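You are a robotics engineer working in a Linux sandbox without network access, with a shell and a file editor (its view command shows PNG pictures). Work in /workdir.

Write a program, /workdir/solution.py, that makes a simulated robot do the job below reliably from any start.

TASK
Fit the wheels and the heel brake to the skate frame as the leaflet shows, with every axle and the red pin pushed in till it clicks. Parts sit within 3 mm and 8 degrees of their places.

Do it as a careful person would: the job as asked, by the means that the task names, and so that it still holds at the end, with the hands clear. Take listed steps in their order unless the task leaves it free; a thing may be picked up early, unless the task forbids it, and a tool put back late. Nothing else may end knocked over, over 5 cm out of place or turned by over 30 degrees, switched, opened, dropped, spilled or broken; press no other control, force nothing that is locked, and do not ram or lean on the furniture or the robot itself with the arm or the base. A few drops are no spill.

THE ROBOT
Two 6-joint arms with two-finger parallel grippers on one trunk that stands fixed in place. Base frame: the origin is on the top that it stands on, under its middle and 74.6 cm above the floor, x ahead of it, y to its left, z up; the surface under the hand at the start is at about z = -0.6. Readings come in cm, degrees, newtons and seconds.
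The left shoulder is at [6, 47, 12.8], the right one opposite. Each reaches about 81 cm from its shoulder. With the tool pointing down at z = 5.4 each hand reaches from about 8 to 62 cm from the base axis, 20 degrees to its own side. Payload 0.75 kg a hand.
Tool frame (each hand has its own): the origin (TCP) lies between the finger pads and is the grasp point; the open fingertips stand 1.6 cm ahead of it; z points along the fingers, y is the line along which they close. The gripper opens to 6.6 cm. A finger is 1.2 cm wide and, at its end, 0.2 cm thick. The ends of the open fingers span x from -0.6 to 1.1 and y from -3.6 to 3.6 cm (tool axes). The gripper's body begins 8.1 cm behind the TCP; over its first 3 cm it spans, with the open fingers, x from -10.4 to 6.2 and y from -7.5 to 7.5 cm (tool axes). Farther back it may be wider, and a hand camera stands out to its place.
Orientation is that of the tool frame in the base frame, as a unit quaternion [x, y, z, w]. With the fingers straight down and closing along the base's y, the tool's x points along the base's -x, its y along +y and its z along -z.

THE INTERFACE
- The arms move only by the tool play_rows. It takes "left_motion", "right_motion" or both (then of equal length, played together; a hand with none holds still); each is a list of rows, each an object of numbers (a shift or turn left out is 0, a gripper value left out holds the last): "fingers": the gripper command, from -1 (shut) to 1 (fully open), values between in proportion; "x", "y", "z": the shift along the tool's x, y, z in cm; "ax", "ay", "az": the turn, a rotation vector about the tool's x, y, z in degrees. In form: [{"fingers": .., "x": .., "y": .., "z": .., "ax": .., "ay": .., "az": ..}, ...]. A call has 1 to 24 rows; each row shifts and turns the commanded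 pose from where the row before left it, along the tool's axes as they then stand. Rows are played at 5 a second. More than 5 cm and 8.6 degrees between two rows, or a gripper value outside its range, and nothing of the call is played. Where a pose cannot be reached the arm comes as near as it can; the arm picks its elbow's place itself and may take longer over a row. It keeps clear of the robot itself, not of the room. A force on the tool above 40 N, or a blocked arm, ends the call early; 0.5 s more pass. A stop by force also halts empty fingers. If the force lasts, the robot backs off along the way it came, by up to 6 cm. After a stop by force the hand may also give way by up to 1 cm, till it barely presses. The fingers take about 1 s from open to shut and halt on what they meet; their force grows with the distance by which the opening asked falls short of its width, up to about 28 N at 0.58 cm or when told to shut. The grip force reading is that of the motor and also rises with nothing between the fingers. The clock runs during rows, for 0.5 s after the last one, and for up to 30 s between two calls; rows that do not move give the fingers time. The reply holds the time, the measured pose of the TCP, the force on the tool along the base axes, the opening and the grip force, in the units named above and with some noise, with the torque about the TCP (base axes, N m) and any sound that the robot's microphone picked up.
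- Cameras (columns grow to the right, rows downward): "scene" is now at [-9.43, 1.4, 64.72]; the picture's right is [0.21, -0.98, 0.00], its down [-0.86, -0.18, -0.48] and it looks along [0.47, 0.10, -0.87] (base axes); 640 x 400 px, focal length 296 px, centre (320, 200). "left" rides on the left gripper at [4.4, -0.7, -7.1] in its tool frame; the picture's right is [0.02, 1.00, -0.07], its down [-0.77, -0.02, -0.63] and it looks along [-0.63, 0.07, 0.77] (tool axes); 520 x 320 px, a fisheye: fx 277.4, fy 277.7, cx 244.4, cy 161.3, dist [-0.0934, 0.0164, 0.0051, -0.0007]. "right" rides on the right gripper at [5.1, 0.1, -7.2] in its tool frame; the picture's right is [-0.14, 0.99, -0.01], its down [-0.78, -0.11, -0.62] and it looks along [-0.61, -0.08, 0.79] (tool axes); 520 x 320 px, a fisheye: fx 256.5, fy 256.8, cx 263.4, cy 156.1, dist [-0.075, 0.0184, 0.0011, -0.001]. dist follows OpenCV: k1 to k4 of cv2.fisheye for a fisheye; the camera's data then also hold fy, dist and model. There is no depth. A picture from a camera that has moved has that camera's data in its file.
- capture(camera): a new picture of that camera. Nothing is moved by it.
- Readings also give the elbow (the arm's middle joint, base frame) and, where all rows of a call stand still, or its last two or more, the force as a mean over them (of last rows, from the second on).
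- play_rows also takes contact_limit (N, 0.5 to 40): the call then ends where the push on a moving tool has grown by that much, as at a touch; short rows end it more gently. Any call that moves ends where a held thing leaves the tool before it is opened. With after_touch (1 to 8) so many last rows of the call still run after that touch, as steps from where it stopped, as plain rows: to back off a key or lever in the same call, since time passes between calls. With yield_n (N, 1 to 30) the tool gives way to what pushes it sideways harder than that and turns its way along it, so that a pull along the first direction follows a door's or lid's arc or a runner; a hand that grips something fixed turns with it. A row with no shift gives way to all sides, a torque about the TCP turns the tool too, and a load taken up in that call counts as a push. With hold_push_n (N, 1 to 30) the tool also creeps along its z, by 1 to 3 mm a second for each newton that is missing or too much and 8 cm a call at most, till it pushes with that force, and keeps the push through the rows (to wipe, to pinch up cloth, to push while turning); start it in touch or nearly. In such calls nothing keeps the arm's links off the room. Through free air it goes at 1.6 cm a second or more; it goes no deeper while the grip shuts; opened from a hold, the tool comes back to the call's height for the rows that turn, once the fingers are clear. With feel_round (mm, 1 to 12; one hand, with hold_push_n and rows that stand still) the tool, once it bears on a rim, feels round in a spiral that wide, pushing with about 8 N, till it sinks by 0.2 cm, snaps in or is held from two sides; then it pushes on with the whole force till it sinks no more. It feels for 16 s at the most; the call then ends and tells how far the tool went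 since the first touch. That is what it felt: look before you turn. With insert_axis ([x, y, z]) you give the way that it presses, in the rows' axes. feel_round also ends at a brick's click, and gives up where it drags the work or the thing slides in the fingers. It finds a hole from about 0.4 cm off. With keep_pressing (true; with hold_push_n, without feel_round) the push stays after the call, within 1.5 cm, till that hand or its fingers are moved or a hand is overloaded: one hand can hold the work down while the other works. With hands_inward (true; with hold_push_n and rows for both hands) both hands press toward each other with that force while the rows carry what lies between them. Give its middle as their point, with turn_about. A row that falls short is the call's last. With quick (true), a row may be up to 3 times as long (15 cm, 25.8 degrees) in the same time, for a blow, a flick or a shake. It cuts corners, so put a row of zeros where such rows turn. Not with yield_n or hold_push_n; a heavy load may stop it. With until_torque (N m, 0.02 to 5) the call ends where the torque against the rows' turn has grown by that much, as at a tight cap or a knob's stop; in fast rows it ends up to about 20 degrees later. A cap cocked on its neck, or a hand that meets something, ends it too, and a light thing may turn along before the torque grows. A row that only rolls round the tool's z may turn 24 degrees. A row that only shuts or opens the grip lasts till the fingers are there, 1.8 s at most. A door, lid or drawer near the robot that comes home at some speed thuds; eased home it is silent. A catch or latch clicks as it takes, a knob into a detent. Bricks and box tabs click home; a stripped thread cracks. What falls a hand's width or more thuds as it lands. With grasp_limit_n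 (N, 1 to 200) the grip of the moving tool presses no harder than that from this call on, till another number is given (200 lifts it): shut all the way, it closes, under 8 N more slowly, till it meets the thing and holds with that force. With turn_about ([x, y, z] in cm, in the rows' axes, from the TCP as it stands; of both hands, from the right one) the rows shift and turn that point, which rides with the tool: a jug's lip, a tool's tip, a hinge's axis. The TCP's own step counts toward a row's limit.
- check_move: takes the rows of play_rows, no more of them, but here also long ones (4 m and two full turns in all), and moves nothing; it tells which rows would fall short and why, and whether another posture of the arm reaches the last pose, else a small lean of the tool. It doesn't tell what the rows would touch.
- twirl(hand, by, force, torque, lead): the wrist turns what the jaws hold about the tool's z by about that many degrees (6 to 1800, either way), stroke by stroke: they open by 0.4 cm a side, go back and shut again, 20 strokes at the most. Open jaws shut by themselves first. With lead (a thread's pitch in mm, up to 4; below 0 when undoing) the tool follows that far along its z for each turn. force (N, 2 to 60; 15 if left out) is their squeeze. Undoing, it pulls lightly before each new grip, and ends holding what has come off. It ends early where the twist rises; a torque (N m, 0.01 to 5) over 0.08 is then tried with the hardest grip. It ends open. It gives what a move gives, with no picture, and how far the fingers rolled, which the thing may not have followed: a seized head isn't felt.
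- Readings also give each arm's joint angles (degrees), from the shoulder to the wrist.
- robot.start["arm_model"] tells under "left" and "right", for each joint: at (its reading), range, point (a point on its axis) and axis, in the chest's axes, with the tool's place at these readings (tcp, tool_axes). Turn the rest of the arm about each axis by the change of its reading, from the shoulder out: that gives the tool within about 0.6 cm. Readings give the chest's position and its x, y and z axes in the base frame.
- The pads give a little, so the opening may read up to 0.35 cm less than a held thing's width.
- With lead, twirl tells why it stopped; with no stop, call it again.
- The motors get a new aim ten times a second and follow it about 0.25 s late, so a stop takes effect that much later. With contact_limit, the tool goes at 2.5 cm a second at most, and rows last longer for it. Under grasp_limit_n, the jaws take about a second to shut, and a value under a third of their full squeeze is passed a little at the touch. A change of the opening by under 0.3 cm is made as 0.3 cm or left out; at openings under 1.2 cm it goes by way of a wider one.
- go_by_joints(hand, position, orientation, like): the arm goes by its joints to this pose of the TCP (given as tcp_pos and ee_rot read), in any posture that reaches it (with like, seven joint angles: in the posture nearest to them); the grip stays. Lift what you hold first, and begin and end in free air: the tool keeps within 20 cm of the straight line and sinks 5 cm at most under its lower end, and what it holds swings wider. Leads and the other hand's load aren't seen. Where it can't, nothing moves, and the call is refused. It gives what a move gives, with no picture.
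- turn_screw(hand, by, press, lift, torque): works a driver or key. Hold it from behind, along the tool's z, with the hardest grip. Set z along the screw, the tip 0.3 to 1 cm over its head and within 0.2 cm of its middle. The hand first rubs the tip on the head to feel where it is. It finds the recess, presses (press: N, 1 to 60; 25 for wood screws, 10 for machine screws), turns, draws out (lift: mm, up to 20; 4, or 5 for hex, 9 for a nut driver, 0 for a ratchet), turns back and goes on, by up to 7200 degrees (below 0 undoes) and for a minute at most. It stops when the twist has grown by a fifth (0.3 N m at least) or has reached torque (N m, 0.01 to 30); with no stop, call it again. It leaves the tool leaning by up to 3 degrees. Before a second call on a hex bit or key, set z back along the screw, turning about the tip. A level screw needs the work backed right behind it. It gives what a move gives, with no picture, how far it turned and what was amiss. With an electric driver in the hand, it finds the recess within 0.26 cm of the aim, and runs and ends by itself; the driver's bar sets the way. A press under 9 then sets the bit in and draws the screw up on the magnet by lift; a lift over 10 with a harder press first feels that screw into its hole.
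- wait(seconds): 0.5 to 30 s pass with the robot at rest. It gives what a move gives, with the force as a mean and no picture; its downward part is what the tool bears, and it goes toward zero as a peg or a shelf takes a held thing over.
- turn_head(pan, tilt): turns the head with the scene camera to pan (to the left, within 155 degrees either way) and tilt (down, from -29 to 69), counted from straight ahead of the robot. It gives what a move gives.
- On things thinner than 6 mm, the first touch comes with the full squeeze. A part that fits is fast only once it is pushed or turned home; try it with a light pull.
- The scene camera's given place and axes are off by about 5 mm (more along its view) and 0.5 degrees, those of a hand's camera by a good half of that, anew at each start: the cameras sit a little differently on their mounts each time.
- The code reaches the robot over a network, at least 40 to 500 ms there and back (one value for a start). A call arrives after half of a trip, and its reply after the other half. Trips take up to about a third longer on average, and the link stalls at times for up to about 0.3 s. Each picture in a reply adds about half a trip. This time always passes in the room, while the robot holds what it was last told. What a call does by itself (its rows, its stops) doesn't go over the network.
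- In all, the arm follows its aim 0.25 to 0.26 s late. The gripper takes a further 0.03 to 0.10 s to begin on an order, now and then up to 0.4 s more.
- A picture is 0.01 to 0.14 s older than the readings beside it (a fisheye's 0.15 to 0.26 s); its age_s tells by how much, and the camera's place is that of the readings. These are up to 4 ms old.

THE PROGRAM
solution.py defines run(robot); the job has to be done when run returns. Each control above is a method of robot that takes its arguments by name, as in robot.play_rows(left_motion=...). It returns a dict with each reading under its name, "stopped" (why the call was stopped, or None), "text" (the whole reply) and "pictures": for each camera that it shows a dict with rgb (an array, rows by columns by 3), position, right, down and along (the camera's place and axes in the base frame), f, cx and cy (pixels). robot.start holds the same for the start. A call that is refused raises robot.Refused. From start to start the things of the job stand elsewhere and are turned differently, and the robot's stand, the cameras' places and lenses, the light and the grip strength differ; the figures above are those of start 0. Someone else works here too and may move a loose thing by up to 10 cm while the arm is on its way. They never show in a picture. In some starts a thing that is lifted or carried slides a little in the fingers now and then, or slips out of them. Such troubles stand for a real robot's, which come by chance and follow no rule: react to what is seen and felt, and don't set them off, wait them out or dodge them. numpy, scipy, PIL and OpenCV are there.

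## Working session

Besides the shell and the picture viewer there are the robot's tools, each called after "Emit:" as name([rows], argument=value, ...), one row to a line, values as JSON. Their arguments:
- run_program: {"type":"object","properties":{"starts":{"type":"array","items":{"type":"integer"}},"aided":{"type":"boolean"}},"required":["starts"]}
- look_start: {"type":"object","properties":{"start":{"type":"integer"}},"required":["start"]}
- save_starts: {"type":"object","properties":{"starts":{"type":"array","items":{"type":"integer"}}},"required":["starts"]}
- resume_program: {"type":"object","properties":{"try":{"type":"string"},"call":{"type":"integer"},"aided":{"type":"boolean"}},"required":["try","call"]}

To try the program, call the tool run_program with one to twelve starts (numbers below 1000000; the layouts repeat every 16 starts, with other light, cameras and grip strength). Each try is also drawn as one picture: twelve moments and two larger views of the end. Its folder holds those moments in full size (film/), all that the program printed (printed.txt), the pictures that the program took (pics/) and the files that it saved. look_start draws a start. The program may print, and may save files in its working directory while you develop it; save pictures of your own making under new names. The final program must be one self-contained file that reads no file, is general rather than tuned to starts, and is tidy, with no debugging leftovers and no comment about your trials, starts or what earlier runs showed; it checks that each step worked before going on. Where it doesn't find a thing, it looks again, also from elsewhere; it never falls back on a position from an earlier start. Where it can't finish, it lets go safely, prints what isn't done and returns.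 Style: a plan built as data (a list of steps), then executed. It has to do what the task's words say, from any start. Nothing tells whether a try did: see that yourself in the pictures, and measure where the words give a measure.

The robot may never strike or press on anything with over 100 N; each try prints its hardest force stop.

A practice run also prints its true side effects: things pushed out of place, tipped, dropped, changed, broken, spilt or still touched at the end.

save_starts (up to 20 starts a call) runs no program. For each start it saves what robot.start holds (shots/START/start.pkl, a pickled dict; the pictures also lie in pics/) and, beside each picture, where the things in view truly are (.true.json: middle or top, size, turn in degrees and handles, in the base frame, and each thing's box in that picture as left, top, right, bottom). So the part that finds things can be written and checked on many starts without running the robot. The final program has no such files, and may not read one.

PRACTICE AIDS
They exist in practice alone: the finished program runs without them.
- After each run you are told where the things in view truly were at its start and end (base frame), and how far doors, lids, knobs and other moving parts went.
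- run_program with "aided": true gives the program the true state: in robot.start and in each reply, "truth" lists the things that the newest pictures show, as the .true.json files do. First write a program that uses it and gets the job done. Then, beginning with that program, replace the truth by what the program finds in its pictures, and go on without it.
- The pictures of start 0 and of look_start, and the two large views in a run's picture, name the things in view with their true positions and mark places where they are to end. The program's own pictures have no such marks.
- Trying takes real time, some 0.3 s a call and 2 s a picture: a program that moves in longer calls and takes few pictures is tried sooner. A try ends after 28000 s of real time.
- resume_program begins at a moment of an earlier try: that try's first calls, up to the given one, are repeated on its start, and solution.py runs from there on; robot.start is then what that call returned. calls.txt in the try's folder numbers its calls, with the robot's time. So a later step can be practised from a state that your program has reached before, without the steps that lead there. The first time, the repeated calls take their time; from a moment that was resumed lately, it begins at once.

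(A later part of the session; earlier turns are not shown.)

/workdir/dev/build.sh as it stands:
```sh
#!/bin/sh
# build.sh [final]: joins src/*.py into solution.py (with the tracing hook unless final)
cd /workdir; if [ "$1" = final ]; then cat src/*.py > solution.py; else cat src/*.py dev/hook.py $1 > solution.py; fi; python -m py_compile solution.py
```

```bash
cd /workdir && cat src/i_job.py
```

```text
# ---------------------------------------------------------------- the job

class Step:
    """One line of the leaflet: which part goes where on which thing."""

    def __init__(self, part, where, onto, seat):
        self.part, self.where, self.onto, self.seat = part, where, onto, seat

    def __str__(self):
        return f"{self.part} {self.where}"


def make_plan():
    wheels = zip((4, 3, 2, 1), ("white", "orange", "orange", "white"))
    hub = {number: shift(0, y, AXLE_HEIGHT) for number, y in enumerate(AXLE_PLACES, 1)}
    return [*(Step(f"{colour} wheel", f"into place {number}", "skate frame", hub[number]) for number, colour in wheels),
            *(Step("gold axle", f"through wheel {number}", "skate frame", hub[number] @ shift(-FRAME_SIDE * X))
              for number in (1, 2, 3)),
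            Step("brake holder", "onto the heel", "skate frame", HOLDER_SEAT),
            Step("black axle", "through the holder and wheel 4", "skate frame", hub[4] @ shift(-HOLDER_SIDE * X)),
            Step("brake pad", "into the holder", "brake holder", shift(POCKET_FLOOR * Z)),
            Step("red pin", "through the holder and the pad", "brake holder", shift(-HOLDER_SIDE, 0, PIN_HEIGHT))]


class Hold:
    """One arm's grip on a part, with the target that it brings the part to and what the job costs from there."""

    HOVER = shift(1.5, 0, -6.5)
    LIFT = shift(4 * Z)
    CLEAR = shift(-3 * Z)
    GAP_TO_LEAVE = 0.8

    def __init__(self, bench, part, room, grip):
        self.bench, self.part, self.room, self.arm, self.grip = bench, part, room, room.arm, grip
        self.tools = np.array(part.twins) @ grip.pose
        self.cost, self.tries_left = np.inf, 0
        self.place = self.origin = self.target = None

    def handiest(self, frame, gap, poses):
        """The least cost of the tool's poses on the part, and which one has it."""
        self.room.gap = self.grip.width + gap
        return min(((self.room.cost(poses(frame @ tool)), tool) for tool in self.tools), key=itemgetter(0))

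    def aim(self, cost, target, back):
        """Changes to this target if that costs less. The part comes to it from where the shift `back` leads."""
        if cost + 1 < self.cost:
            extra, place = self.handiest(target, self.GAP_TO_LEAVE, lambda tool: [tool, back @ tool, tool @ self.CLEAR])
            if cost + extra < self.cost:
                self.cost, self.target, self.place = cost + extra, target, place

    def pick(self, frame):
        return self.handiest(frame, self.grip.spare, lambda tool: [tool, tool @ self.HOVER, self.LIFT @ tool])

    def cost_from(self, frame):
        return self.cost + self.grip.cost + self.pick(frame)[0] if self.cost < np.inf else np.inf

    def grasp(self):
        bench, arm, part = self.bench, self.arm, self.part
        _, pick = self.pick(part.pose)
        arm.set_gap(self.grip.width + self.grip.spare)
        bench.go(arm, part.pose @ pick @ self.HOVER)
        for back, within in ((2.8, 0.2), (0, 0.12), (0, 0.1)):
            before = part.pose
            bench.locate(part, arm.look())
            change = difference(part.pose, before)
            if norm(change[:3]) > 0.4 + 0.5 * back or norm(change[3:]) > 10:
                raise Trouble(f"the {part.name} has moved")
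            arm.settle(part.pose @ pick @ shift(-back * Z), within)
        if self.grip.sink is not None:
            arm.bear_on(part.pose @ pick, (part.pose @ pick @ inv(self.grip.pose))[:3, :3] @ self.grip.sink)
        slip = difference(inv(arm.pose) @ part.pose @ pick, SAME) * [1, 0, 1, 0, 1, 0]
        arm.set_gap(0)
        if abs(arm.gap + 0.15 - self.grip.width) > 0.45:
            part.lose()
            raise arm.mishap(f"the fingers missed the {part.name}")
        bearer, part.bearer, part.local = part.bearer, arm, moved(SAME, slip) @ inv(self.place)
        if isinstance(part, Wheel) and isinstance(bearer, Stand) and bearer.contents:
            self.draw_out(bearer)
        self.origin = arm.pose, part.height(part.pose, 0), bearer
        arm.slide(self.LIFT @ arm.pose, 0.6, ORIGIN)
        self.check(arm.look())

    def draw_out(self, rack):
        """Draws the rack a little way by this wheel, if another stands too near the arm's foot to be taken."""
        arm, before = self.arm, self.arm.pose
        nearest = min(((wheel.middle - arm.chain.shoulder) * (X + Y) for wheel in rack.contents), key=norm)
        if norm(nearest) < 15:
            arm.slide(shift(min(16 - norm(nearest), 3) * unit(nearest) + 0.15 * Z) @ before, 0.3, ORIGIN)
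            rack.put(shift(difference(arm.pose, before)[:3] * (X + Y)) @ rack.pose)

    @property
    def empty(self):
        return self.arm.gap < self.grip.width - 0.7

    def check(self, view):
        """Sees how the part sits in the fingers."""
        arm, part = self.arm, self.part
        if self.empty:
            raise Trouble(f"the {part.name} slipped out of the fingers")
        firm, slid = (view.fit(part.shape, part.pose, leeway(arm.pose @ shift(FINGERTIP), *play), self.bench.screen(part))
                      for play in (((0.08, 0.03, 0.08), (0.7, 0.8, 0.7)), ((0.4, 0.03, 0.4), (3, 10, 3))))
        fit = slid if slid.merit > firm.merit + 0.08 + 0.008 * norm(difference(slid.pose, firm.pose)[3:]) else firm
        if fit.share > 0.45:
            part.put(fit.pose)

    def let_go(self, frame, bearer):
        self.part.put(frame, bearer)
        self.arm.set_gap(self.grip.width + self.GAP_TO_LEAVE)
        self.arm.slide(self.arm.pose @ self.CLEAR, 0.8, ORIGIN)

    def set_down(self, frame, bearer):
        """Lowers the part to a pose, or as near to it as the hand has room for, and lets go."""
        arm, part = self.arm, self.part
        self.bench.go(arm, self.LIFT @ frame @ inv(part.local))
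        self.check(arm.look())
        room = self.bench.room(arm, without=part)
        tools = [shift(height * Z) @ frame @ inv(part.local) for height in np.linspace(0, 2.2, 12)]
        lowest = next((tool for tool in tools if room.clearance(arm.chain.angles(tool)) > 0.1), tools[-1])
        arm.settle(tools[-1], 0.15)
        arm.slide(lowest, 0.2, -Z)
        part.seen_close = False
        self.let_go(frame, bearer)

    def put_back(self):
        tool, level, bearer = self.origin
        self.set_down(self.part.lying(tool @ self.part.local, level), bearer)


class Fitter:
    """Carries out one step of the plan."""

    TRIES = 7
    TOLERANCE = (0.3, 8)
    STOPOVER_COST = 30

    def __init__(self, bench, step):
        self.bench, self.step = bench, step
        self.base = next(thing for thing in bench.things if thing.name == step.onto)
        self.parts = [part for part in bench.parts if part.name == step.part and part.bearer is not self.base]
        self.hold = None
        self.clicks_before, self.force_tried = np.inf, 0

    @property
    def part(self):
        return self.parts[0]

    @property
    def held(self):
        return isinstance(self.part.bearer, Arm)

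    @property
    def clicked(self):
        return self.bench.link.clicks > self.clicks_before

    @property
    def way(self):
        return self.seat()[:3, :3] @ self.part.way

    def seat(self, distance=0):
        """The part's pose at this distance before its seat."""
        return self.base.pose @ self.step.seat @ shift(-distance * self.part.way)

    def goal(self, distance):
        return self.seat(distance) @ inv(self.part.local)

    def outstanding(self):
        return difference(self.seat(), self.part.pose)[:3] @ self.way

    def misfit(self, frame):
        """How far a pose of the part is from its seat, in cm and in degrees."""
        misses = [difference(frame @ twin, self.seat()) for twin in self.part.twins]
        return norm(np.reshape(misses, (-1, 2, 3)), axis=2).min(axis=0)

    def stopovers(self):
        """Where the part can be laid down for a new grip: a cost, the pose to let go at, the pose that it rests in."""
        bench, part = self.bench, self.part
        spots = grid(range(14, 50, 3), range(-36, 37, 3), bench.level + 1)
        spots = spots[(bench.others(part) + bench.body).distance(spots) > 2 * part.shape.size]
        spots = spots[np.argsort(norm(spots - self.seat()[:3, 3], axis=1))]
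        for spot, posture, yaw in itertools.product(spots[distinct(spots, 12, 5)], part.postures, range(0, 360, 45)):
            rest = part.lying(standing(spot, yaw) @ posture @ shift(-part.shape.middle), bench.level)
            yield carry(rest, part.shape.middle)[2] - bench.level, rest, rest
        if isinstance(part, Wheel):
            rivals = join(other.shape.bulk().at(other.pose) for other in bench.parts if other.found and other is not part)
            for nest, height in itertools.product(part.nest_poses(), (0.3, 1.9, 2.3)):
                if rivals.distance(carry(nest, part.shape.skin[0])).min() > 0.1:
                    yield 2 * height, shift(height * Z) @ nest, nest

    def choose(self):
        """The first hold of the handiest way to the seat, searched backwards from there over the stopovers."""
        rooms = [(part, self.bench.room(arm, without=part)) for part in self.parts for arm in self.bench.arms]
        holds = [Hold(self.bench, part, room, grip) for part, room in rooms for grip in part.grips]
        for hold in holds:
            hold.aim(0, self.seat(), shift(-self.part.free[0] * self.way))
        for stops in range(1, 5):
            cost, best = min(((hold.cost_from(hold.part.pose), hold) for hold in holds), key=itemgetter(0))
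            if cost < (stops + 0.5) * self.STOPOVER_COST:
                return best
            targets = [(self.STOPOVER_COST + extra + min(hold.cost_from(rest) for hold in holds if hold.part is self.part), target)
                       for extra, target, rest in self.stopovers()]
            for (cost, target), hold in itertools.product(sorted(targets, key=itemgetter(0)), holds):
                hold.aim(cost, target, Hold.LIFT)
        self.part.unit.seen_close = False
        raise Trouble(f"no hand can take the {self.part.name} to its place")

    def fetch(self):
        """Takes the part up; where no grip suits the seat too, it is first laid down better."""
        for _ in range(5):
            if not self.part.unit.seen_close:
                self.bench.seek(self.part.unit)
            if all(self.misfit(self.part.pose) < self.TOLERANCE):
                return self.part.put(self.part.pose, self.base)
            self.hold = hold = self.choose()
            self.parts, hold.tries_left = [hold.part], 2 if np.allclose(hold.target, self.seat()) else 0
            hold.grasp()
            if hold.tries_left:
                return
            hold.set_down(hold.target, self.bench.calibration)
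        raise Trouble(f"the {self.part.name} doesn't come to lie handily")

    def watch(self):
        view = self.hold.arm.look()
        self.bench.see_frame(self.hold.arm, view)
        if self.base is not self.bench.frame:
            self.bench.refit(self.base, view, 0.04, 0.25)
        self.hold.check(view)

    def feel_round(self, reach):
        """Circles outward and back, bearing lightly on what is in the way."""
        arm = self.hold.arm
        middle = self.goal(max(self.outstanding() - 0.45, -0.15))
        across = np.linalg.svd([self.way])[2][1:]
        radii = reach * np.interp(np.arange(44), (0, 24, 38, 43), (0.2, 1, 0.5, 0))
        phases = np.radians(40) * np.arange(44)
        offsets = (radii * [np.cos(phases), np.sin(phases)]).T @ across
        arm.follow([arm.chain.angles(shift(offset) @ middle) for offset in offsets], ORIGIN)

    def advance(self, distance):
        """Moves the part on through a tight place, feeling for it where the part sits up."""
        for reach, force in ((0, 0), (0, 1.5), (0, 3), (0.12, 1.5), (0.22, 1.5), (0.32, 3)):
            if reach:
                self.feel_round(reach)
            self.hold.arm.slide(self.goal(distance), 0.25, force * self.way)
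            self.watch()
            if self.outstanding() < distance + 0.25:
                return
        raise self.hold.arm.mishap(f"the {self.part.name} doesn't go in")

    def push(self, arm, home, short, hardest):
        """Pushes the tool towards a pose till it is that short of it or the part clicks; harder where it stalls."""
        force, left, lasting = 0, difference(home, arm.pose)[:3] @ self.way, arm.strength(home, self.way)
        while left > short and force <= hardest and not self.clicked:
            arm.slide(shift((0.5 - left) * self.way) @ home, 0.25, min(force, lasting) * self.way)
            if force > lasting + 1 and not self.clicked:
                force = self.force_tried = np.clip(self.force_tried + 2.5, force, hardest)
                arm.surge((force - lasting) * self.way)
            before, left = left, difference(home, arm.pose)[:3] @ self.way
            force += 2.5 * (before - left < 0.3)
        arm.slide(arm.pose, force=ORIGIN)

    def insert(self):
        arm, part = self.hold.arm, self.part
        self.hold.tries_left -= 1
        self.bench.go(arm, self.goal(part.free[0]))
        self.watch()
        arm.settle(self.goal(part.free[1]), 0.15, self.way)
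        self.watch()
        arm.settle(self.goal(part.free[1]), 0.07, self.way)
        self.clicks_before = self.bench.link.clicks
        for distance in part.tight:
            self.advance(distance)
        if part.clicks:
            self.push(arm, self.goal(0), 0.8, 10)
        self.hold.let_go(self.seat(self.outstanding() * part.clicks), self.base)
        self.inspect(arm)

    def press_home(self):
        """Presses on a pin's head with the shut fingers of the hand that is better placed for it."""
        bench, options, out = self.bench, [], self.outstanding()
        for arm in bench.arms:
            room = bench.room(arm, 0, self.part)
            for press in self.part.presses:
                poses = [self.seat(out + 1.5) @ press, self.seat() @ press]
                options.append((room.cost(poses) - min(arm.strength(poses[1], self.way), 30), arm, press))
        cost, arm, press = min(options, key=itemgetter(0))
        if cost == np.inf:
            raise Hopeless(f"no hand can press on the {self.part.name}")
        bench.go(arm, self.seat(out + 1.5) @ press)
        bench.see_frame(arm, arm.look())
        arm.set_gap(0)
        arm.settle(self.seat(out + 0.5) @ press, 0.15, self.way)
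        with suppress(Trouble):
            self.push(arm, self.seat() @ press, -0.5, 36)
        left = difference(self.seat() @ press, arm.pose)[:3] @ self.way
        self.part.put(self.seat(0 if self.clicked else np.clip(left, 0.2, out)))
        arm.slide(self.seat(out + 1.5) @ press, 0.6, ORIGIN)
        self.inspect(arm)

    def inspect(self, arm):
        """Sees how the part sits: from where the hand is, else from elsewhere."""
        bench, part = self.bench, self.part
        arm.open()
        for sight in (None, (1, 0, -1), (1, 0.7, -1.5), (1, -0.7, -1.5)):
            view = bench.look_at(part, part.middle, [bench.frame.pose[:3, :3] @ sight]) if sight else arm.look()
            bench.see_frame(view.arm, view)
            if bench.refit(part, view, 0.2, 2):
                return
        if not self.clicked:
            part.lose()
            raise Trouble(f"the {part.name} is not in its place")

    def verify(self):
        if self.part.clicks and not self.clicked:
            raise Trouble(f"the {self.part.name} hasn't clicked")
        if not self.part.clicks and any(self.misfit(self.part.pose) > self.TOLERANCE):
            self.part.put(self.part.pose, self.bench.calibration)
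            self.part.seen_close = True
            raise Trouble(f"the {self.part.name} doesn't sit right")

    def back_off(self):
        """Brings the hand at work out into free air, with the part if it still holds it."""
        bench = self.bench
        if self.held and self.hold.empty:
            self.part.lose()
        for arm in bench.arms:
            with suppress(Trouble):
                if self.part.bearer is arm:
                    if self.misfit(self.part.pose)[0] < self.part.free[1]:
                        arm.slide(self.goal(self.part.free[0]), 0.4, ORIGIN)
                elif not arm.parked:
                    arm.set_gap(arm.gap + Hold.GAP_TO_LEAVE)
                    arm.slide(arm.pose @ Hold.CLEAR, 0.8, ORIGIN)

    def give_up(self):
        if self.held:
            with suppress(Trouble):
                self.hold.put_back()

    def carry_out(self):
        """Goes on from wherever the part is, till it sits."""
        for tries_left in reversed(range(self.TRIES)):
            try:
                if self.held and not self.hold.tries_left:
                    self.hold.put_back()
                if not self.held and self.part.bearer is not self.base:
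                    self.fetch()
                if self.held:
                    self.insert()
                if self.part.clicks and not self.clicked:
                    self.press_home()
                return self.verify()
            except Trouble as trouble:
                self.back_off()
                if isinstance(trouble, Hopeless) or not tries_left:
                    self.give_up()
                    raise
                print(f"{self.step}: {trouble}; trying again")


def run(robot):
    bench, plan = Bench(robot), make_plan()
    try:
        bench.survey()
        for arm in reversed(bench.arms):
            bench.calibrate(arm)
        while plan:
            Fitter(bench, plan[0]).carry_out()
            print("Done:", plan.pop(0))
    except Trouble as trouble:
        print(f"Stopped: {trouble}. Not done:", "; ".join(map(str, plan)))
    for arm in bench.arms:
        with suppress(Trouble):
            bench.park(arm)
```

```bash
cd /workdir && cat src/h_bench.py src/e_zlookout.py
```

```text
# ---------------------------------------------------------------- the bench

class Room:
    """Obstacles for one arm, and the ways past them."""

    def __init__(self, arm, obstacles, gap, load=None):
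        self.arm, self.obstacles, self.gap = arm, obstacles, gap
        self.load = carry(load.local, load.shape.skin[0][:50]) if load else np.zeros((0, 3))

    def clearance(self, angles):
        middles, radii = self.arm.balls(angles, min(self.gap, Arm.WIDEST))
        middles = np.vstack([middles, carry(self.arm.chain.tool(angles), self.load)])
        return (self.obstacles.distance(middles) - np.pad(radii, (0, len(self.load)))).min()

    def cost(self, tools, room=1.0):
        """How awkward these poses are, with this much room wanted; infinite if one can't be taken."""
        arm, tilt = self.arm, angle_between(tools[0][:3, 2], -Z)
        if tilt > 100:
            return np.inf
        angles, margin, clearance = np.zeros((len(tools), 6)), np.inf, np.inf
        for posture, tool in zip(angles, tools):
            posture[:] = arm.chain.angles(tool)
            margin = min(margin, arm.chain.margin(posture - arm.offsets))
            clearance = min(clearance, self.clearance(posture) / room) if margin > 0 else 0
            if clearance < 0.1:
                return np.inf
        standoff = arm.chain.standoff(angles[0] - arm.offsets, self.gap)
        if standoff < -0.6 or np.ptp(angles, axis=0).max() > 60:
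            return np.inf
        mishaps = sum(norm(angles - mishap, axis=1).min() < 8 for mishap in arm.mishaps)
        return ((tilt / 35) ** 2 + (angles[0, 5] / 200) ** 2 + 1 / min(clearance, 1) + 2 * mishaps
                + 4 * max(1 - margin / 25, 0) ** 2 + 8 * max(1 - standoff / 1.5, 0) ** 2)

    def raised(self, angles, height):
        """The posture with the arm swung up at the shoulder, till the tool is about that high."""
        reach = self.arm.chain.tool(angles)[:3, 3] - self.arm.chain.shoulder
        rise = height - reach[2] - self.arm.chain.shoulder[2]
        straight_up = self.arm.chain.angles(shift(Z * rise) @ self.arm.chain.tool(angles))
        if self.arm.chain.margin(straight_up) > 5 and np.abs(straight_up - angles).max() < 70:
            return straight_up
        return angles - np.eye(6)[1] * np.degrees(rise / norm(reach[:2]))

    def rounded(self, corners):
        """A smooth path by these postures, and how much room it lacks at its worst, as a share of the room wanted."""
        path = np.array(corners)
        for _ in range(4):
            cuts = np.stack([0.8 * path[:-1] + 0.2 * path[1:], 0.2 * path[:-1] + 0.8 * path[1:]], 1)
            path = np.vstack([corners[0], cuts.reshape(-1, 6), corners[-1]])
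        marks = np.r_[0, np.cumsum(self.arm.lengths(path))]
        places = np.linspace(0, marks[-1], int(marks[-1] / 1.5) + 2)
        path = np.transpose([np.interp(places, marks, joint) for joint in path.T])
        if self.arm.chain.margin(path) < min(self.arm.chain.margin(path[[0, -1]]), 0) - 1:
            return path, np.inf
        gaps = np.array([self.clearance(angles) for angles in path])
        wanted = np.minimum(np.minimum(gaps[0] + 0.2 * places, gaps[-1] + 0.2 * places[::-1]) - 0.3, 2.2)
        return path, ((wanted - gaps) / np.maximum(wanted, 0.4)).max()

    def route(self, goal):
        """Joint angles along the first usual way that keeps well off everything; else the best one is bent about."""
        now, home, random = self.arm.angles, self.arm.home, np.random.default_rng(0)
        top = max(self.arm.chain.tool(angles)[2, 3] for angles in (now, goal))
        tucked = [np.r_[angles[0], 5, 95, home[3:]] for angles in (now, goal)]
        usual = [[]] + [[self.raised(now, top + rise), *between, self.raised(goal, top + rise)]
                        for between in ([], tucked) for rise in (2, 5, 9, 14, 20)]
        least, best, bent = np.inf, None, usual[-1]
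        for stops in usual + [None] * 150:
            stops = bent + random.normal(0, random.uniform(3, 15), np.shape(bent)) if stops is None else stops
            path, lack = self.rounded([now, *stops, goal])
            if lack < least:
                least, best, bent = lack, path, stops if len(stops) else np.linspace(now, goal, 4)[1:3]
            if least <= 0:
                break
        if least > 0.65:
            raise Trouble(f"no free way for the {self.arm.side} arm")
        return best


class Bench:
    """The arms and the things on the table: finds the things, and moves the arms among them."""

    HEAD_TURNS = [(5, 54), (28, 55), (-25, 55), (0, 68), (0, 42)]
    TABLE_LEVEL = -0.5

    def __init__(self, robot):
        self.link = Link(robot)
        self.arms = [Arm(self.link, side) for side in ("left", "right")]
        self.frame, rack, rest = Frame("skate frame", frame_shape()), make_rack(), make_rest()
        self.parts = [Holder("brake holder", holder_shape()), Pad("brake pad", pad_shape()), *rack.parts, *rest.parts]
        self.things = [self.frame, Thing("leaflet", leaflet_shape()), rack, rest, *self.parts]
        self.calibration = None
        self.body = rod(ORIGIN, np.array(robot.start["pictures"]["scene"]["position"]), 3) + rod(-Z, 2.5 * Z, 6.5)
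        self.body += join(rod(arm.chain.shoulder - 14 * Z, arm.chain.shoulder + 3 * Z, 8) for arm in self.arms)
        for wheel in rack.parts:
            wheel.nests += [(self.frame, shift(0, y, AXLE_HEIGHT)) for y in np.linspace(*AXLE_PLACES[::3], 13)]

    @property
    def level(self):
        return self.frame.pose[2, 3] if self.frame.found else self.TABLE_LEVEL

    def load(self, arm):
        return next((part for part in self.parts if part.bearer is arm), None)

    def others(self, *without):
        return join(thing.shape.at(thing.pose) for thing in self.things if thing.found and thing not in without)

    def screen(self, thing):
        """What may hide a thing."""
        hands = join(fingers(arm.gap).bulk().at(arm.pose) for arm in self.arms)
        return self.others(thing, *thing.contents) + hands

    def room(self, arm, gap=None, without=None):
        """The arm's room with what it holds, or for its bare hand at a part."""
        load = None if without else self.load(arm)
        wide = (-200, 200)
        bounds = Shape(solids=[Solid(grid(wide, wide, (-200, self.level))), Solid(grid(wide, (-200, -66), wide))])
        return Room(arm, self.others(load, without) + self.body + bounds, arm.gap if gap is None else gap, load)

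    def travel(self, arm, goal):
        angles = goal if goal.ndim == 1 else arm.chain.angles(goal)
        if np.abs(angles - arm.angles).max() > 0.5:
            arm.follow(arm.paced(self.room(arm).route(angles), 2.5 if self.load(arm) else 4))

    def park(self, *arms):
        for arm in arms:
            if not arm.parked:
                self.travel(arm, arm.home)

    def go(self, arm, goal):
        self.park(*(other for other in self.arms if other is not arm))
        self.travel(arm, goal)

    def viewpoints(self, arm, point, distance, screen, yaw=None, sights=()):
        """Poses of the tool that show a point, with their costs; along about that yaw or one of those sights."""
        room, eye = self.room(arm, arm.WIDEST), arm.mount[:3, 3]
        aim = shift(-eye - distance * unit(FINGERTIP + 0.5 * X - eye))
        outward = point - arm.chain.shoulder
        facing, play = (heading(outward), 90) if yaw is None else (yaw, 20)
        for swing, lean in itertools.product(range(-90, 91, 15), range(-30, 61, 10)):
            tool = shift(point) @ turn(lean * unit(np.cross(outward, Z))) @ turn(Z * (facing + swing)) @ DOWN
            for tool in (tool @ turn(pitch * Y) @ aim for pitch in ((0, -25) if sights else (0,))):
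                astray = min((angle_between(point - carry(tool, eye), sight) for sight in sights), default=0)
                hidden = screen.hides(point + grid((-1, 1), (-1, 1), 0.5), carry(tool, eye)).mean()
                yield room.cost([tool], 15) + (swing / play) ** 2 + (astray / 12) ** 2 + 8 * hidden, arm, tool

    def look_from(self, viewpoints):
        cost, arm, tool = min(viewpoints, key=lambda entry: entry[0] + entry[1].parked)
        if cost == np.inf:
            raise Trouble("there is no place to look from")
        self.go(arm, tool)
        arm.open()
        return arm.look()

    def look_at(self, thing, point, sights=()):
        screen = self.others(thing, *thing.contents)
        return self.look_from(entry for arm in self.arms
                              for entry in self.viewpoints(arm, point, thing.viewed_from, screen, sights=sights))

    def overview(self, pan, tilt):
        """A picture of the scene camera, lined up by the skate frame once that is known."""
        self.park(*self.arms)
        self.link.call("turn_head", pan=pan, tilt=tilt)
        view = self.link.view("scene")
        if self.frame.found:
            fit = view.fit(self.frame.shape, self.frame.pose, leeway(view.pose, 0.7, 0.5), self.screen(self.frame))
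            view.pose = self.frame.pose @ inv(fit.pose) @ view.pose
        return view

    def lookout(self, thing, view, expected=None):
        return Lookout(thing, view, self.screen(thing), self.level, expected)

    def adopt(self, thing, frame, view):
        if thing is self.frame:
            self.calibration = Calibration(self.arms, frame)
        thing.put(frame, self.calibration)
        if thing.contents:
            thing.sort(view)

    def find(self, thing, view, least):
        """Takes a thing's pose from a picture, if it shows there well enough; tells whether it does."""
        found = [sighting.pose for sighting in self.lookout(thing, view).sightings() if sighting.score > least]
        if found:
            self.adopt(thing, found[0], view)
        return bool(found)

    def survey(self):
        """Looks round with the scene camera till it has seen everything, or at least the frame."""
        for pan, tilt in self.HEAD_TURNS:
            view = self.overview(pan, tilt)
            if self.frame.found or self.find(self.frame, view, 1.25):
                if all([thing.bearer or self.find(thing, view, 1.05) for thing in self.things]):
                    return
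        if not self.frame.found:
            raise Trouble("can't find the skate frame")

    def leads(self, thing):
        """Where to look for a thing: where it was last, where the scene camera sees its like, all over the table."""
        if thing.local is not None:
            yield thing.middle if thing.found else np.r_[thing.last_seen[:2], self.level + 3]
        for pan, tilt in self.HEAD_TURNS[:3]:
            yield from self.lookout(thing, self.overview(pan, tilt), thing.last_seen).places()
        yield from carry(self.frame.pose, grid((6, -7, -20, 18), (0, 14, -14, 28, -28, 42, -42), 2))

    def examine(self, thing, point):
        """Looks at a point, then from other sides at what shows there; yields what two pictures agree on."""
        before, earlier, sights = None, [], []
        for _ in range(4):
            view = self.look_at(thing, point, sights)
            lookout = self.lookout(thing, view, point)
            found = lookout.sightings()
            agreed = best_first(lookout.agreed(before, sighting) for sighting in found + earlier) if before else []
            if not agreed and not (found and found[0].score > 1.15):
                return
            self.adopt(thing, (agreed + found)[0].pose, view)
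            if agreed and norm(thing.middle - point) < 4:
                yield agreed[0].score, thing.pose, view
            before, earlier, point = lookout, found, thing.middle
            sights = [sight for sight in thing.sights() if angle_between(sight, point - view.eye) > 20]

    def seek(self, thing):
        """Looks for a thing with the hands' cameras; the longer it takes, the less sure a sighting will do."""
        visited, seen = [], []
        for point in self.leads(thing):
            if all(norm(point - other) > 4 for other in visited):
                enough = max(1.5 - 0.04 * len(visited), 1.1)
                visited.append(point)
                with suppress(Trouble):
                    for sighting in self.examine(thing, point):
                        seen.append(sighting)
                        if sighting[0] > enough:
                            break
                score, frame, view = max(seen, key=itemgetter(0), default=(0, None, None))
                if score > enough:
                    thing.seen_close = True
                    return self.adopt(thing, frame, view)
                thing.lose()
        raise Hopeless(f"can't find the {thing.name}")

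    def see_frame(self, arm, view):
        return self.calibration.see_frame(arm, view, self.frame.shape, self.screen(self.frame))

    def calibrate(self, arm):
        """Shows a hand's camera its own fingers, and the frame from several sides."""
        side = np.sign(arm.chain.shoulder[1])
        good = 0
        for place, yaw, distance in ((8, -70, 30), (11, 0, 21), (3, -90, 19), (0, -10, 19), (8, -45, 25), (10, -110, 22)):
            point = carry(self.frame.pose, (0, side * place - 2, 4))
            view = self.look_from(self.viewpoints(arm, point, distance, Shape(), heading(self.frame.pose[:, 0]) + side * yaw))
            self.calibration.see_fingers(arm, view)
            good += self.see_frame(arm, view)
            if good == 4:
                return
        raise Trouble(f"the {arm.side} camera doesn't make out the frame")

    def refit(self, thing, view, shifts, turns):
        """Corrects a thing's pose by a picture; tells whether it was there."""
        screen, shape = self.screen(thing), thing.whole()
        fit = view.fit(shape, thing.pose, leeway(shift(thing.pose[:3, 3]), shifts, turns), screen)
        if fit.share < 0.5 or view.coloured(shape, fit.pose, screen) < 0.35:
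            return False
        thing.put(fit.pose)
        return True

    def locate(self, part, view):
        """Corrects a loose part's pose, and its stand's; what isn't there any more counts as lost."""
        base = part.unit
        tilt = 0.4 if base.lies_flat(self.level) else 4
        if not self.refit(base, view, (0.3, 0.3, 0.2), (tilt, tilt, 2.5)):
            base.lose()
        elif base is not part and not self.refit(part, view, (0.2, 0.2, 0.1), 2):
            part.lose()
        if not part.found:
            raise Trouble(f"the {part.name} is not where it was")



# ---------------------------------------------------------------- looking for things

Sighting = namedtuple("Sighting", "score pose flat")


def best_first(sightings):
    return sorted((sighting for sighting in sightings if sighting.score > 0.9), key=itemgetter(0), reverse=True)


class Lookout:
    """Searches a picture for a thing, making little of what the known things account for."""

    def __init__(self, thing, view, screen, level, expected):
        self.thing, self.shape, self.view, self.screen = thing, thing.whole(), view, screen
        self.level, self.expected = level, expected
        coarse = np.dstack(np.meshgrid(*(np.arange(0.5, extent, 2) for extent in view.size)))
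        sights = view.rays(coarse.reshape(-1, 2))
        known, depth = np.zeros(len(sights), np.uint8), np.full(len(sights), np.inf)
        for solid in screen.solids:
            lines, enters = solid.met(view.eye, sights)
            known[lines] |= solid.colours
            depth[lines] = np.minimum(depth[lines], enters)
        known, self.depth = (layer.reshape(coarse.shape[:2]).repeat(2, 0).repeat(2, 1) for layer in (known, depth))
        self.known = np.bitwise_or.reduce([np.roll(known, step, (0, 1)) for step in itertools.product((-3, 0, 3), repeat=2)])
        self.plain = view.colours & (self.known | GREEN) > 0
        points, along = view.outline(screen, Shape())
        _, miss, trust = view.edges.match(*view.trace(points, along))
        self.traces = points[(trust > 0.3) & (np.abs(miss) < 2)]

    def nearness(self, points):
        """From 1 where the thing is expected down to 0 far from there."""
        return 1 if self.expected is None else 1 / (1 + (norm(points - self.expected, axis=-1) / 15) ** 2)

    def belied(self, frame):
        """How many edge samples of the known things show, though the thing would hide them."""
        view, shape = self.view, self.shape.bulk().at(frame)
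        middle = view.project(shape.middle)
        rays = view.rays(middle + 1.12 * (view.project(self.traces) - middle))
        return shape.hides(view.eye + rays * norm(self.traces - view.eye, axis=1)[:, None], view.eye).sum()

    def apart(self, points):
        """For each set of points, the share of its surroundings that shows just the table and the known things."""
        view, ways = self.view, spokes(12)[:, 1:]
        pixels, distances = view.project(points), norm(points[:, :1] - view.eye, axis=2, keepdims=True)
        corners = np.take_along_axis(pixels, np.argmax(pixels @ ways.T, axis=1)[..., None], 1)
        corners += ways * (2.5 + 0.5 * view.focal / distances)
        sides = np.roll(corners, 1, axis=1) - corners
        plain = np.mean([view.sample(self.plain, corners + part * sides) for part in (0.17, 0.5, 0.83)], axis=0)
        return np.average(plain, 1, norm(sides, axis=2))

    def rate(self, turns, middles):
        """The area that shows the thing's colours less the area that doesn't, as far as it stands apart.

        What gleams may show in any colour, so its outline has to run along edges instead.
        """
        view, shape, backs = self.view, self.shape, turns.inv().as_matrix()
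        points, normals, colours = shape.skin
        points, normals = (points - shape.middle) @ backs + middles[:, None], normals @ backs
        distances, pixels = norm(points - view.eye, axis=2), view.project(points)
        facing = (normals * (view.eye - points)).sum(axis=2) / distances
        match, known = (view.sample(layer, pixels) & colours > 0 for layer in (view.colours, self.known))
        hidden = view.sample(self.depth, pixels) < distances - 0.5
        evidence = np.where(match, np.where(known | hidden, 0.2, 1), np.where(hidden, 0, -1))
        if shape.gleams:
            on_edge = view.sample(view.matt_edges.distances.min(axis=0), pixels) < 2
            outlined = np.average(on_edge, 1, np.exp(-(facing / 0.4) ** 2))[:, None]
            evidence = np.where(colours == shape.solids[0].colours, evidence, 0.5 + 0.3 * evidence) * outlined ** 2
        return (evidence * np.maximum(facing, 0) / distances ** 2).mean(axis=1) * (0.05 + self.apart(points) ** 2)

    def heights(self, points, turns):
        return self.level - (turns.as_matrix()[:, 2] @ points.T).min(axis=1, keepdims=True)

    def spot(self, tumbles, count):
        """The likeliest poses: in one of its postures on the table or, if it tumbles, any way on anything."""
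        view, shape, random, tries = self.view, self.shape, np.random.default_rng(0), 3000
        main, (points, _, colours) = shape.solids[0].colours, shape.skin
        points, size = points - shape.middle, shape.size
        _, blobs, stats, _ = cv2.connectedComponentsWithStats(view.colours & ~self.known & main)
        pixels = np.argwhere(view.colours & main)[:, ::-1]
        pixels = pixels[WORK_AREA.contains(view.on_level(pixels, self.level))]
        if not len(pixels):
            return []
        areas = stats[view.sample(blobs, pixels), cv2.CC_STAT_AREA]
        chances = self.nearness(view.on_level(pixels, self.level)) / np.sqrt(areas + 50)
        pixels = random.choice(pixels, tries, p=chances / chances.sum())
        loose = tumbles & (random.random((tries, 1)) < 0.6)
        turns = (Rotation.from_rotvec(random.uniform(-np.pi, np.pi, (tries, 3)) * np.where(loose, 1, Z))
                 * Rotation.from_matrix(random.choice(self.thing.postures, tries)[:, :3, :3]))
        lifts = loose * random.exponential(2, (tries, 1))
        offsets = turns.apply(random.choice(points[colours == main], tries))
        aims = view.on_level(pixels, self.heights(points, turns) + lifts + offsets[:, 2:]) - offsets
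        for jitter in (0.25, 0.18, 0.12, 0.08, 0.05, 0.03, 0):
            heights = self.heights(points, turns) + lifts
            middles = view.eye + (aims - view.eye) * (heights - view.eye[2]) / (aims[:, 2:] - view.eye[2])
            to_table = (view.eye[2] - self.level) / unit(view.eye - middles)[:, 2]
            scores = self.rate(turns, middles) * to_table ** 2 * (1 - 0.04 * lifts[:, 0]) * (1 + self.nearness(middles))
            ranked = np.argsort(-scores)[:600]
            placed = points @ turns[ranked].inv().as_matrix()
            looks = (placed.transpose(0, 2, 1) @ placed).reshape(-1, 9) / (len(points) * size)
            feet = view.eye + unit(middles - view.eye) * to_table[:, None]
            best = ranked[distinct(np.c_[feet[ranked], looks, 2 * placed.mean(axis=1)], 0.4 * size, 20)]
            kin = np.tile(best, 40)
            noise = jitter * random.standard_normal((len(kin), 7))
            noise[:len(best)] = 0
            loose, aims = loose[kin], middles[kin] + size * noise[:, :3]
            turns = Rotation.from_rotvec(1.5 * noise[:, 3:6] * np.where(loose, 1, Z)) * turns[kin]
            lifts = loose * np.clip(lifts[kin] + 6 * noise[:, 6:], 0, 9)
        return [pose(rotation, aim) @ shift(-shape.middle) for rotation, aim, _ in zip(turns.as_matrix(), aims, best[:count])]

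    def judge(self, guess, flat, freedom=1.0):
        """Fits the thing near a guess; scores its edges, its colours and how likely it is to lie so."""
        thing, shape, view, screen = self.thing, self.shape, self.view, self.screen
        guess = thing.lying(guess, self.level) if flat else guess
        play = ((0.6, 0.6, 0.1 if view.arm else 0.3), (0.5, 0.5, 2.5 + 15 / shape.size)) if flat else (0.7, 12)
        fit = view.fit(shape, guess, freedom * leeway(shift(carry(guess, shape.middle)), *play), screen)
        skin, sight = carry(fit.pose, shape.skin[0]), carry(fit.pose, shape.middle) - view.eye
        gaps = screen.distance(skin)
        if fit.share < 0.35 or (gaps < 0).mean() > thing.most_sunk:
            return Sighting(0, guess, flat)
        height = 0 if flat else thing.height(fit.pose, self.level)
        frame = shift(-min(height, 0) * sight / sight[2]) @ fit.pose
        score = fit.merit + view.coloured(shape, fit.pose, screen) + thing.marked(view, fit.pose, screen)
        score += 0.05 * flat + 0.05 * (thing.tilt(fit.pose, thing.postures[0]) < 20)
        score -= 0.3 * abs(np.clip(min(height, max(gaps.min(), 0)), -0.8, 0.8)) + self.belied(frame) / fit.seen
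        if thing.fallen:
            score += min(self.apart(skin[None])[0] - 0.75, 0) + 0.2 * (self.nearness(view.eye + sight) - 1)
        return Sighting(score, frame, flat)

    def sightings(self):
        """The different poses that the thing may have, the best first."""
        thing = self.thing
        found = [self.judge(guess, True) for guess in self.spot(False, 4)]
        if thing.found:
            found.append(self.judge(thing.pose, thing.lies_flat(self.level)))
        if thing.fallen:
            guesses = [nest for nest in thing.nest_poses() if self.view.coloured(self.shape, nest, self.screen) > 0.5]
            guesses += [sighting.pose for sighting in best_first(found)] + self.spot(True, 12)
            found += [self.judge(guess, False) for guess in guesses]
        for _, frame, flat in sorted(found, key=itemgetter(0))[-2:]:
            found += [self.judge(guess, flat) for guess in thing.alike(frame)]
        found = best_first(found)
        looks = np.array([np.r_[carry(frame, self.shape.middle), 4 * frame[:3, 0], 2 * flat] for _, frame, flat in found])
        return [found[index] for index in distinct(looks, 1, 5)]

    def places(self):
        middles = np.array([carry(sighting.pose, self.shape.middle) for sighting in self.sightings()])
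        return middles[distinct(middles, 4, 3)]

    def agreed(self, other, sighting):
        """A sighting as this and another picture bear it out together."""
        for freedom in (1, 0.35):
            there = other.judge(sighting.pose, sighting.flat, freedom)
            sighting = self.judge(there.pose, there.flat, freedom)
        return sighting._replace(score=(there.score + sighting.score) / 2)
```

```bash
cd /workdir && dev/build.sh && cat dev/hook.py dev/x_all.py dev/t.sh dev/s.sh
```

```text
# ======== dev only: tracing
import pickle as _pk, time as _tm, sys as _sys, os as _os, traceback as _tb
np.set_printoptions(precision=2,suppress=True,linewidth=200)
_S=dict(n=0,truth=[],bench=None,t=0,depth=0,pic=0,F={},step=-1,fitter=None); _FITS=[]; _SIGHT=[]; _OUT=open('trace.txt','w')
_START=int(_os.getcwd().split('start')[-1].split('_')[0]) if 'start' in _os.getcwd() else 0
_DROPS={}; _RND=np.random.default_rng(_START)
def _f(v): return ' '.join('%.2f'%x for x in np.ravel(v))
def _tr(*a): print('%4d'%_S['n'],' '*_S['depth'],*a,file=_OUT,flush=True)
def _plain(sh): return sh.samples,[(s.corners,s.planes,s.colours) for s in sh.solids]
class _Robot:
    def __init__(s,r): s._r=r; s.start=r.start; s.Refused=r.Refused
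    def __getattr__(s,name):
        def call(**kw):
            try: r=getattr(s._r,name)(**kw)
            except Exception as e: _tr('REFUSED',name,e); raise
            _S['n']+=1; _S['t']=r.get('time_s',_S['t'])
            if name=='capture': _S['truth']=r.get('truth',[]); _S['pic']+=1
            if 'left_force' in r: _S['F']={h:r.get(h+'_mean force',r[h+'_force']) for h in('left','right')}; _S['G']={h:r[h+'_gripper_force'] for h in('left','right')}
            odd=[l for l in r['text'].split('\n') if not l.startswith(('time_s','left_','right_','chest','head pan','left joints','right joints','truth','stops so far'))]
            if odd and (name!='capture' or 'heard' in r['text']) and odd!=['every row is in reach']: _tr('  !!',' | '.join(odd)[:400])
            return r
        return call
def _true(part,frame=None):
    frame=part.pose if frame is None else frame; c=carry(frame,part.shape.middle)
    T=[t for t in _S['truth'] if t['name']==part.name]
    if not T or not _S['bench'].frame.found: return ''
    t=min(T,key=lambda t:norm(c-t['centre'])); F=_S['bench'].frame.pose
    return 'est-true %s yaw %.1f tilt %s/%.0f'%(_f((c-t['centre'])@F[:3,:3]),(heading(frame[:,0])-t['yaw'])%180-90,t['tilt'],angle_between(frame[:3,0],Z))
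def _wrap(cls,name,after=None,before=None):
    f=getattr(cls,name,None)
    if f is None: return
    bound=hasattr(f,'__func__'); f=f.__func__ if bound else f
    def g(s,*a,**k):
        if before: _tr(name,before(s,*a,**k))
        _S['depth']+=1
        try: r=f(s,*a,**k)
        except Trouble as e:
            if not hasattr(e,'told'): e.told=1; _tr('TROUBLE',str(e)[:150])
            raise
        finally: _S['depth']-=1
        if after:
            t=after(s,r,*a,**k)
            if t: _tr(name+':',t)
        return r
    setattr(cls,name,classmethod(g) if bound else g)
_fit=View.fit
def _fit2(s,shape,guess,twists,screen=Shape(),**k):
    r=_fit(s,shape,guess,twists,screen,**k); who=_sys._getframe(1).f_code.co_name
    if who!='judge':
        _FITS.append(dict(pic=_S['pic'],who=who,cam=s.pose,shape=_plain(shape),guess=guess,twists=twists,screen=_plain(screen.bulk()),pose=r.pose,share=r.share))
        _tr('fit#%d'%(len(_FITS)-1),who,'share %.2f seen %d mix %.1f'%(r.share,r.seen,norm(r.mix) if r.mix is not None else -1),'col %.2f'%s.coloured(shape,r.pose,screen) if who=='refit' else '')
    return r
View.fit=_fit2
def _state(h):
    s=_S['fitter']; d=difference(inv(s.seat())@h.part.pose,SAME); e=difference(h.part.local@h.place@shift(FINGERTIP),shift(FINGERTIP))
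    return 'at %s | hand %s gap %.2f %s'%(_f(d),_f(e),h.arm.gap,_true(h.part))
def _sight(lo,r):
    s,t,v=_S['bench'],lo.thing,lo.view
    _FITS.append(dict(pic=_S['pic'],who='sight '+t.name,cam=v.pose,shape=_plain(t.whole()),screen=_plain(s.screen(t).bulk()),pose=r[0][1] if r else SAME,share=r[0][0] if r else 0,truth=_S['truth'],fallen=t.fallen,index=s.things.index(t),
        world=[(x.pose if x.found else None,s.things.index(x.bearer) if x.bearer in s.things else -1) for x in s.things],arms=[(a.angles,a.gap,a.mount) for a in s.arms]))
    return '#%d %s %s %s'%(len(_FITS)-1,t.name,_f([x[0] for x in r[:4]]),r and 'at %s up %s %s'%(_f(r[0][1][:3,3]),_f(r[0][1][2,:3]),_true(t,r[0][1])))
_wrap(Arm,'slide',lambda s,r,goal,speed=1,force=None:None if force is None else 'miss %s force %.0f read %s'%(_f(difference(s.pose,goal)[:3]@_S['bench'].frame.pose[:3,:3]),norm(force),s and _S['F'][s.side]))
_wrap(Arm,'surge',lambda s,r,f:'+%.0f read %s'%(norm(f),_S['F'][s.side]))
_wrap(Arm,'settle',lambda s,r,goal,*a:'miss %s'%_f(difference(s.pose,goal)))
_wrap(Arm,'set_gap',lambda s,r,g,**k:'%.2f -> %.2f (%.0f N)'%(g,s.gap,_S['G'][s.side]) if g==0 else None)
_wrap(Bench,'travel',lambda s,r,arm,goal,*a:'%s q %s at %s'%(arm.side,arm.angles.round().astype(int),arm.pose[:3,3].round(1)))
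_wrap(Lookout,'sightings',_sight)
_wrap(Lookout,'agreed',lambda s,r,*a:'%.2f %s %s'%(r.score,r.flat,_true(s.thing,r.pose)) if r.score>1 else '')
_wrap(Bench,'seek',lambda s,r,t:'%s at %s up %s %s'%(t.name,_f(t.middle),_f(t.pose[2,:3]),_true(t)))
_wrap(Bench,'locate',lambda s,r,t,v,*a:'%s %s %s'%(t.name,_f(t.pose[:3,3]),_true(t)))
_wrap(Bench,'calibrate',lambda s,r,a:'%s %s frame %s'%(a.side,_f(s.calibration.state[s.calibration.blocks[a][::2]]),_f(s.frame.pose[:3,3])))
_wrap(Fitter,'choose',lambda c,s,*a,**k:'cost %.0f %s %s tilt pick %.0f place %.0f width %.1f to %s up %s'%(s.cost_from(s.part.pose),s.arm.side,s.part.pose[:3,3].round(1),angle_between((s.part.pose@s.pick(s.part.pose)[1])[:3,2],-Z),angle_between((s.target@s.place)[:3,2],-Z),s.grip.width,s.target[:3,3].round(1),s.target[2,:3].round(1)) if s else 'none')
_wrap(Hold,'check',lambda s,r,*a,**k:_state(s))
for _c,_n in [(Fitter,n) for n in ('advance','feel_round','press_home','back_off','give_up','hand_over')]+[(Hold,n) for n in ('grasp','let_go','set_down','draw_out','put_back')]+[(Bench,'seek')]: _wrap(_c,_n,None,lambda s,*a,**k:str([x for x in a if np.isscalar(x)]))
_wrap(Fitter,'push',lambda s,r,arm,home,*a:'left %.2f strength %.0f'%(difference(home,arm.pose)[:3]@s.way,arm.strength(home,s.way)))
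_wrap(Fitter,'inspect',lambda s,r,*a,**k:'at %s %s'%(_f(difference(inv(s.seat())@s.part.pose,SAME)),_true(s.part)))
def _begin(s):
    _S['fitter']=s; _S['step']+=1; return '======== %s t=%.0f cpu=%.0f'%(s.step,_S['t'],_tm.process_time())
_wrap(Fitter,'carry_out',None,_begin)
_follow=Arm.follow
def _follow2(s,path,force=None):
    """practice drops: opens the fingers somewhere along a carry"""
    if _DROPS.get(_S['step'],0)>0 and _S['bench'].load(s) and _sys._getframe(1).f_code.co_name=='travel' and len(path)>6:
        _DROPS[_S['step']]-=1; k=int(_RND.uniform(0.05,0.8)*min(len(path),22)); play=s.play
        def dropping(rows,**o):
            del s.play; rows=rows[:k+5]; rows[k]=dict(rows[k],fingers=1); _tr('FORCED DROP row',k,'of',len(path))
            c=s.command
            for r in rows: c=c@moved(SAME,np.array([r[x] for x in ('x','y','z','ax','ay','az')]))
            play(rows); s.command=c; s.set_gap(0); raise Trouble('forced drop')
        s.play=dropping
    _follow(s,path,force)
Arm.follow=_follow2
_init=Bench.__init__
def _init2(s,r): _S['bench']=s; _init(s,r)
Bench.__init__=_init2
_run=run
def run(robot):
    try: _run(_Robot(robot))
    except Exception: _tr(_tb.format_exc()); raise
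    finally:
        _pk.dump(_FITS,open('fits.pkl','wb')); _tr('END t=%.0f cpu=%.0f'%(_S['t'],_tm.process_time()))
_DROPS.update({k:1 for k in (_START%4,4+_START%3,7,8,9,10)})
#!/bin/sh
# t.sh RUN from to [exclude-regex] : trace lines by call number
awk -v a=$2 -v b=$3 '$1>=a && $1<=b' /workdir/runs/$1/trace.txt | grep -Ev "${4:-fit#|settle|back_off|seek |grasp |advance|let_go}" | sed 's/  */ /g; s/est-true/E/; s/read \[/[/' | cut -c1-${5:-165}
#!/bin/sh
# s.sh RUN 'step text' from to [exclude] : trace lines relative to a step's first call
n=$(grep "==== $2" /workdir/runs/$1/trace.txt | head -1 | awk '{print $1}'); /workdir/dev/t.sh $1 $((n+$3)) $((n+$4)) "$5"
```

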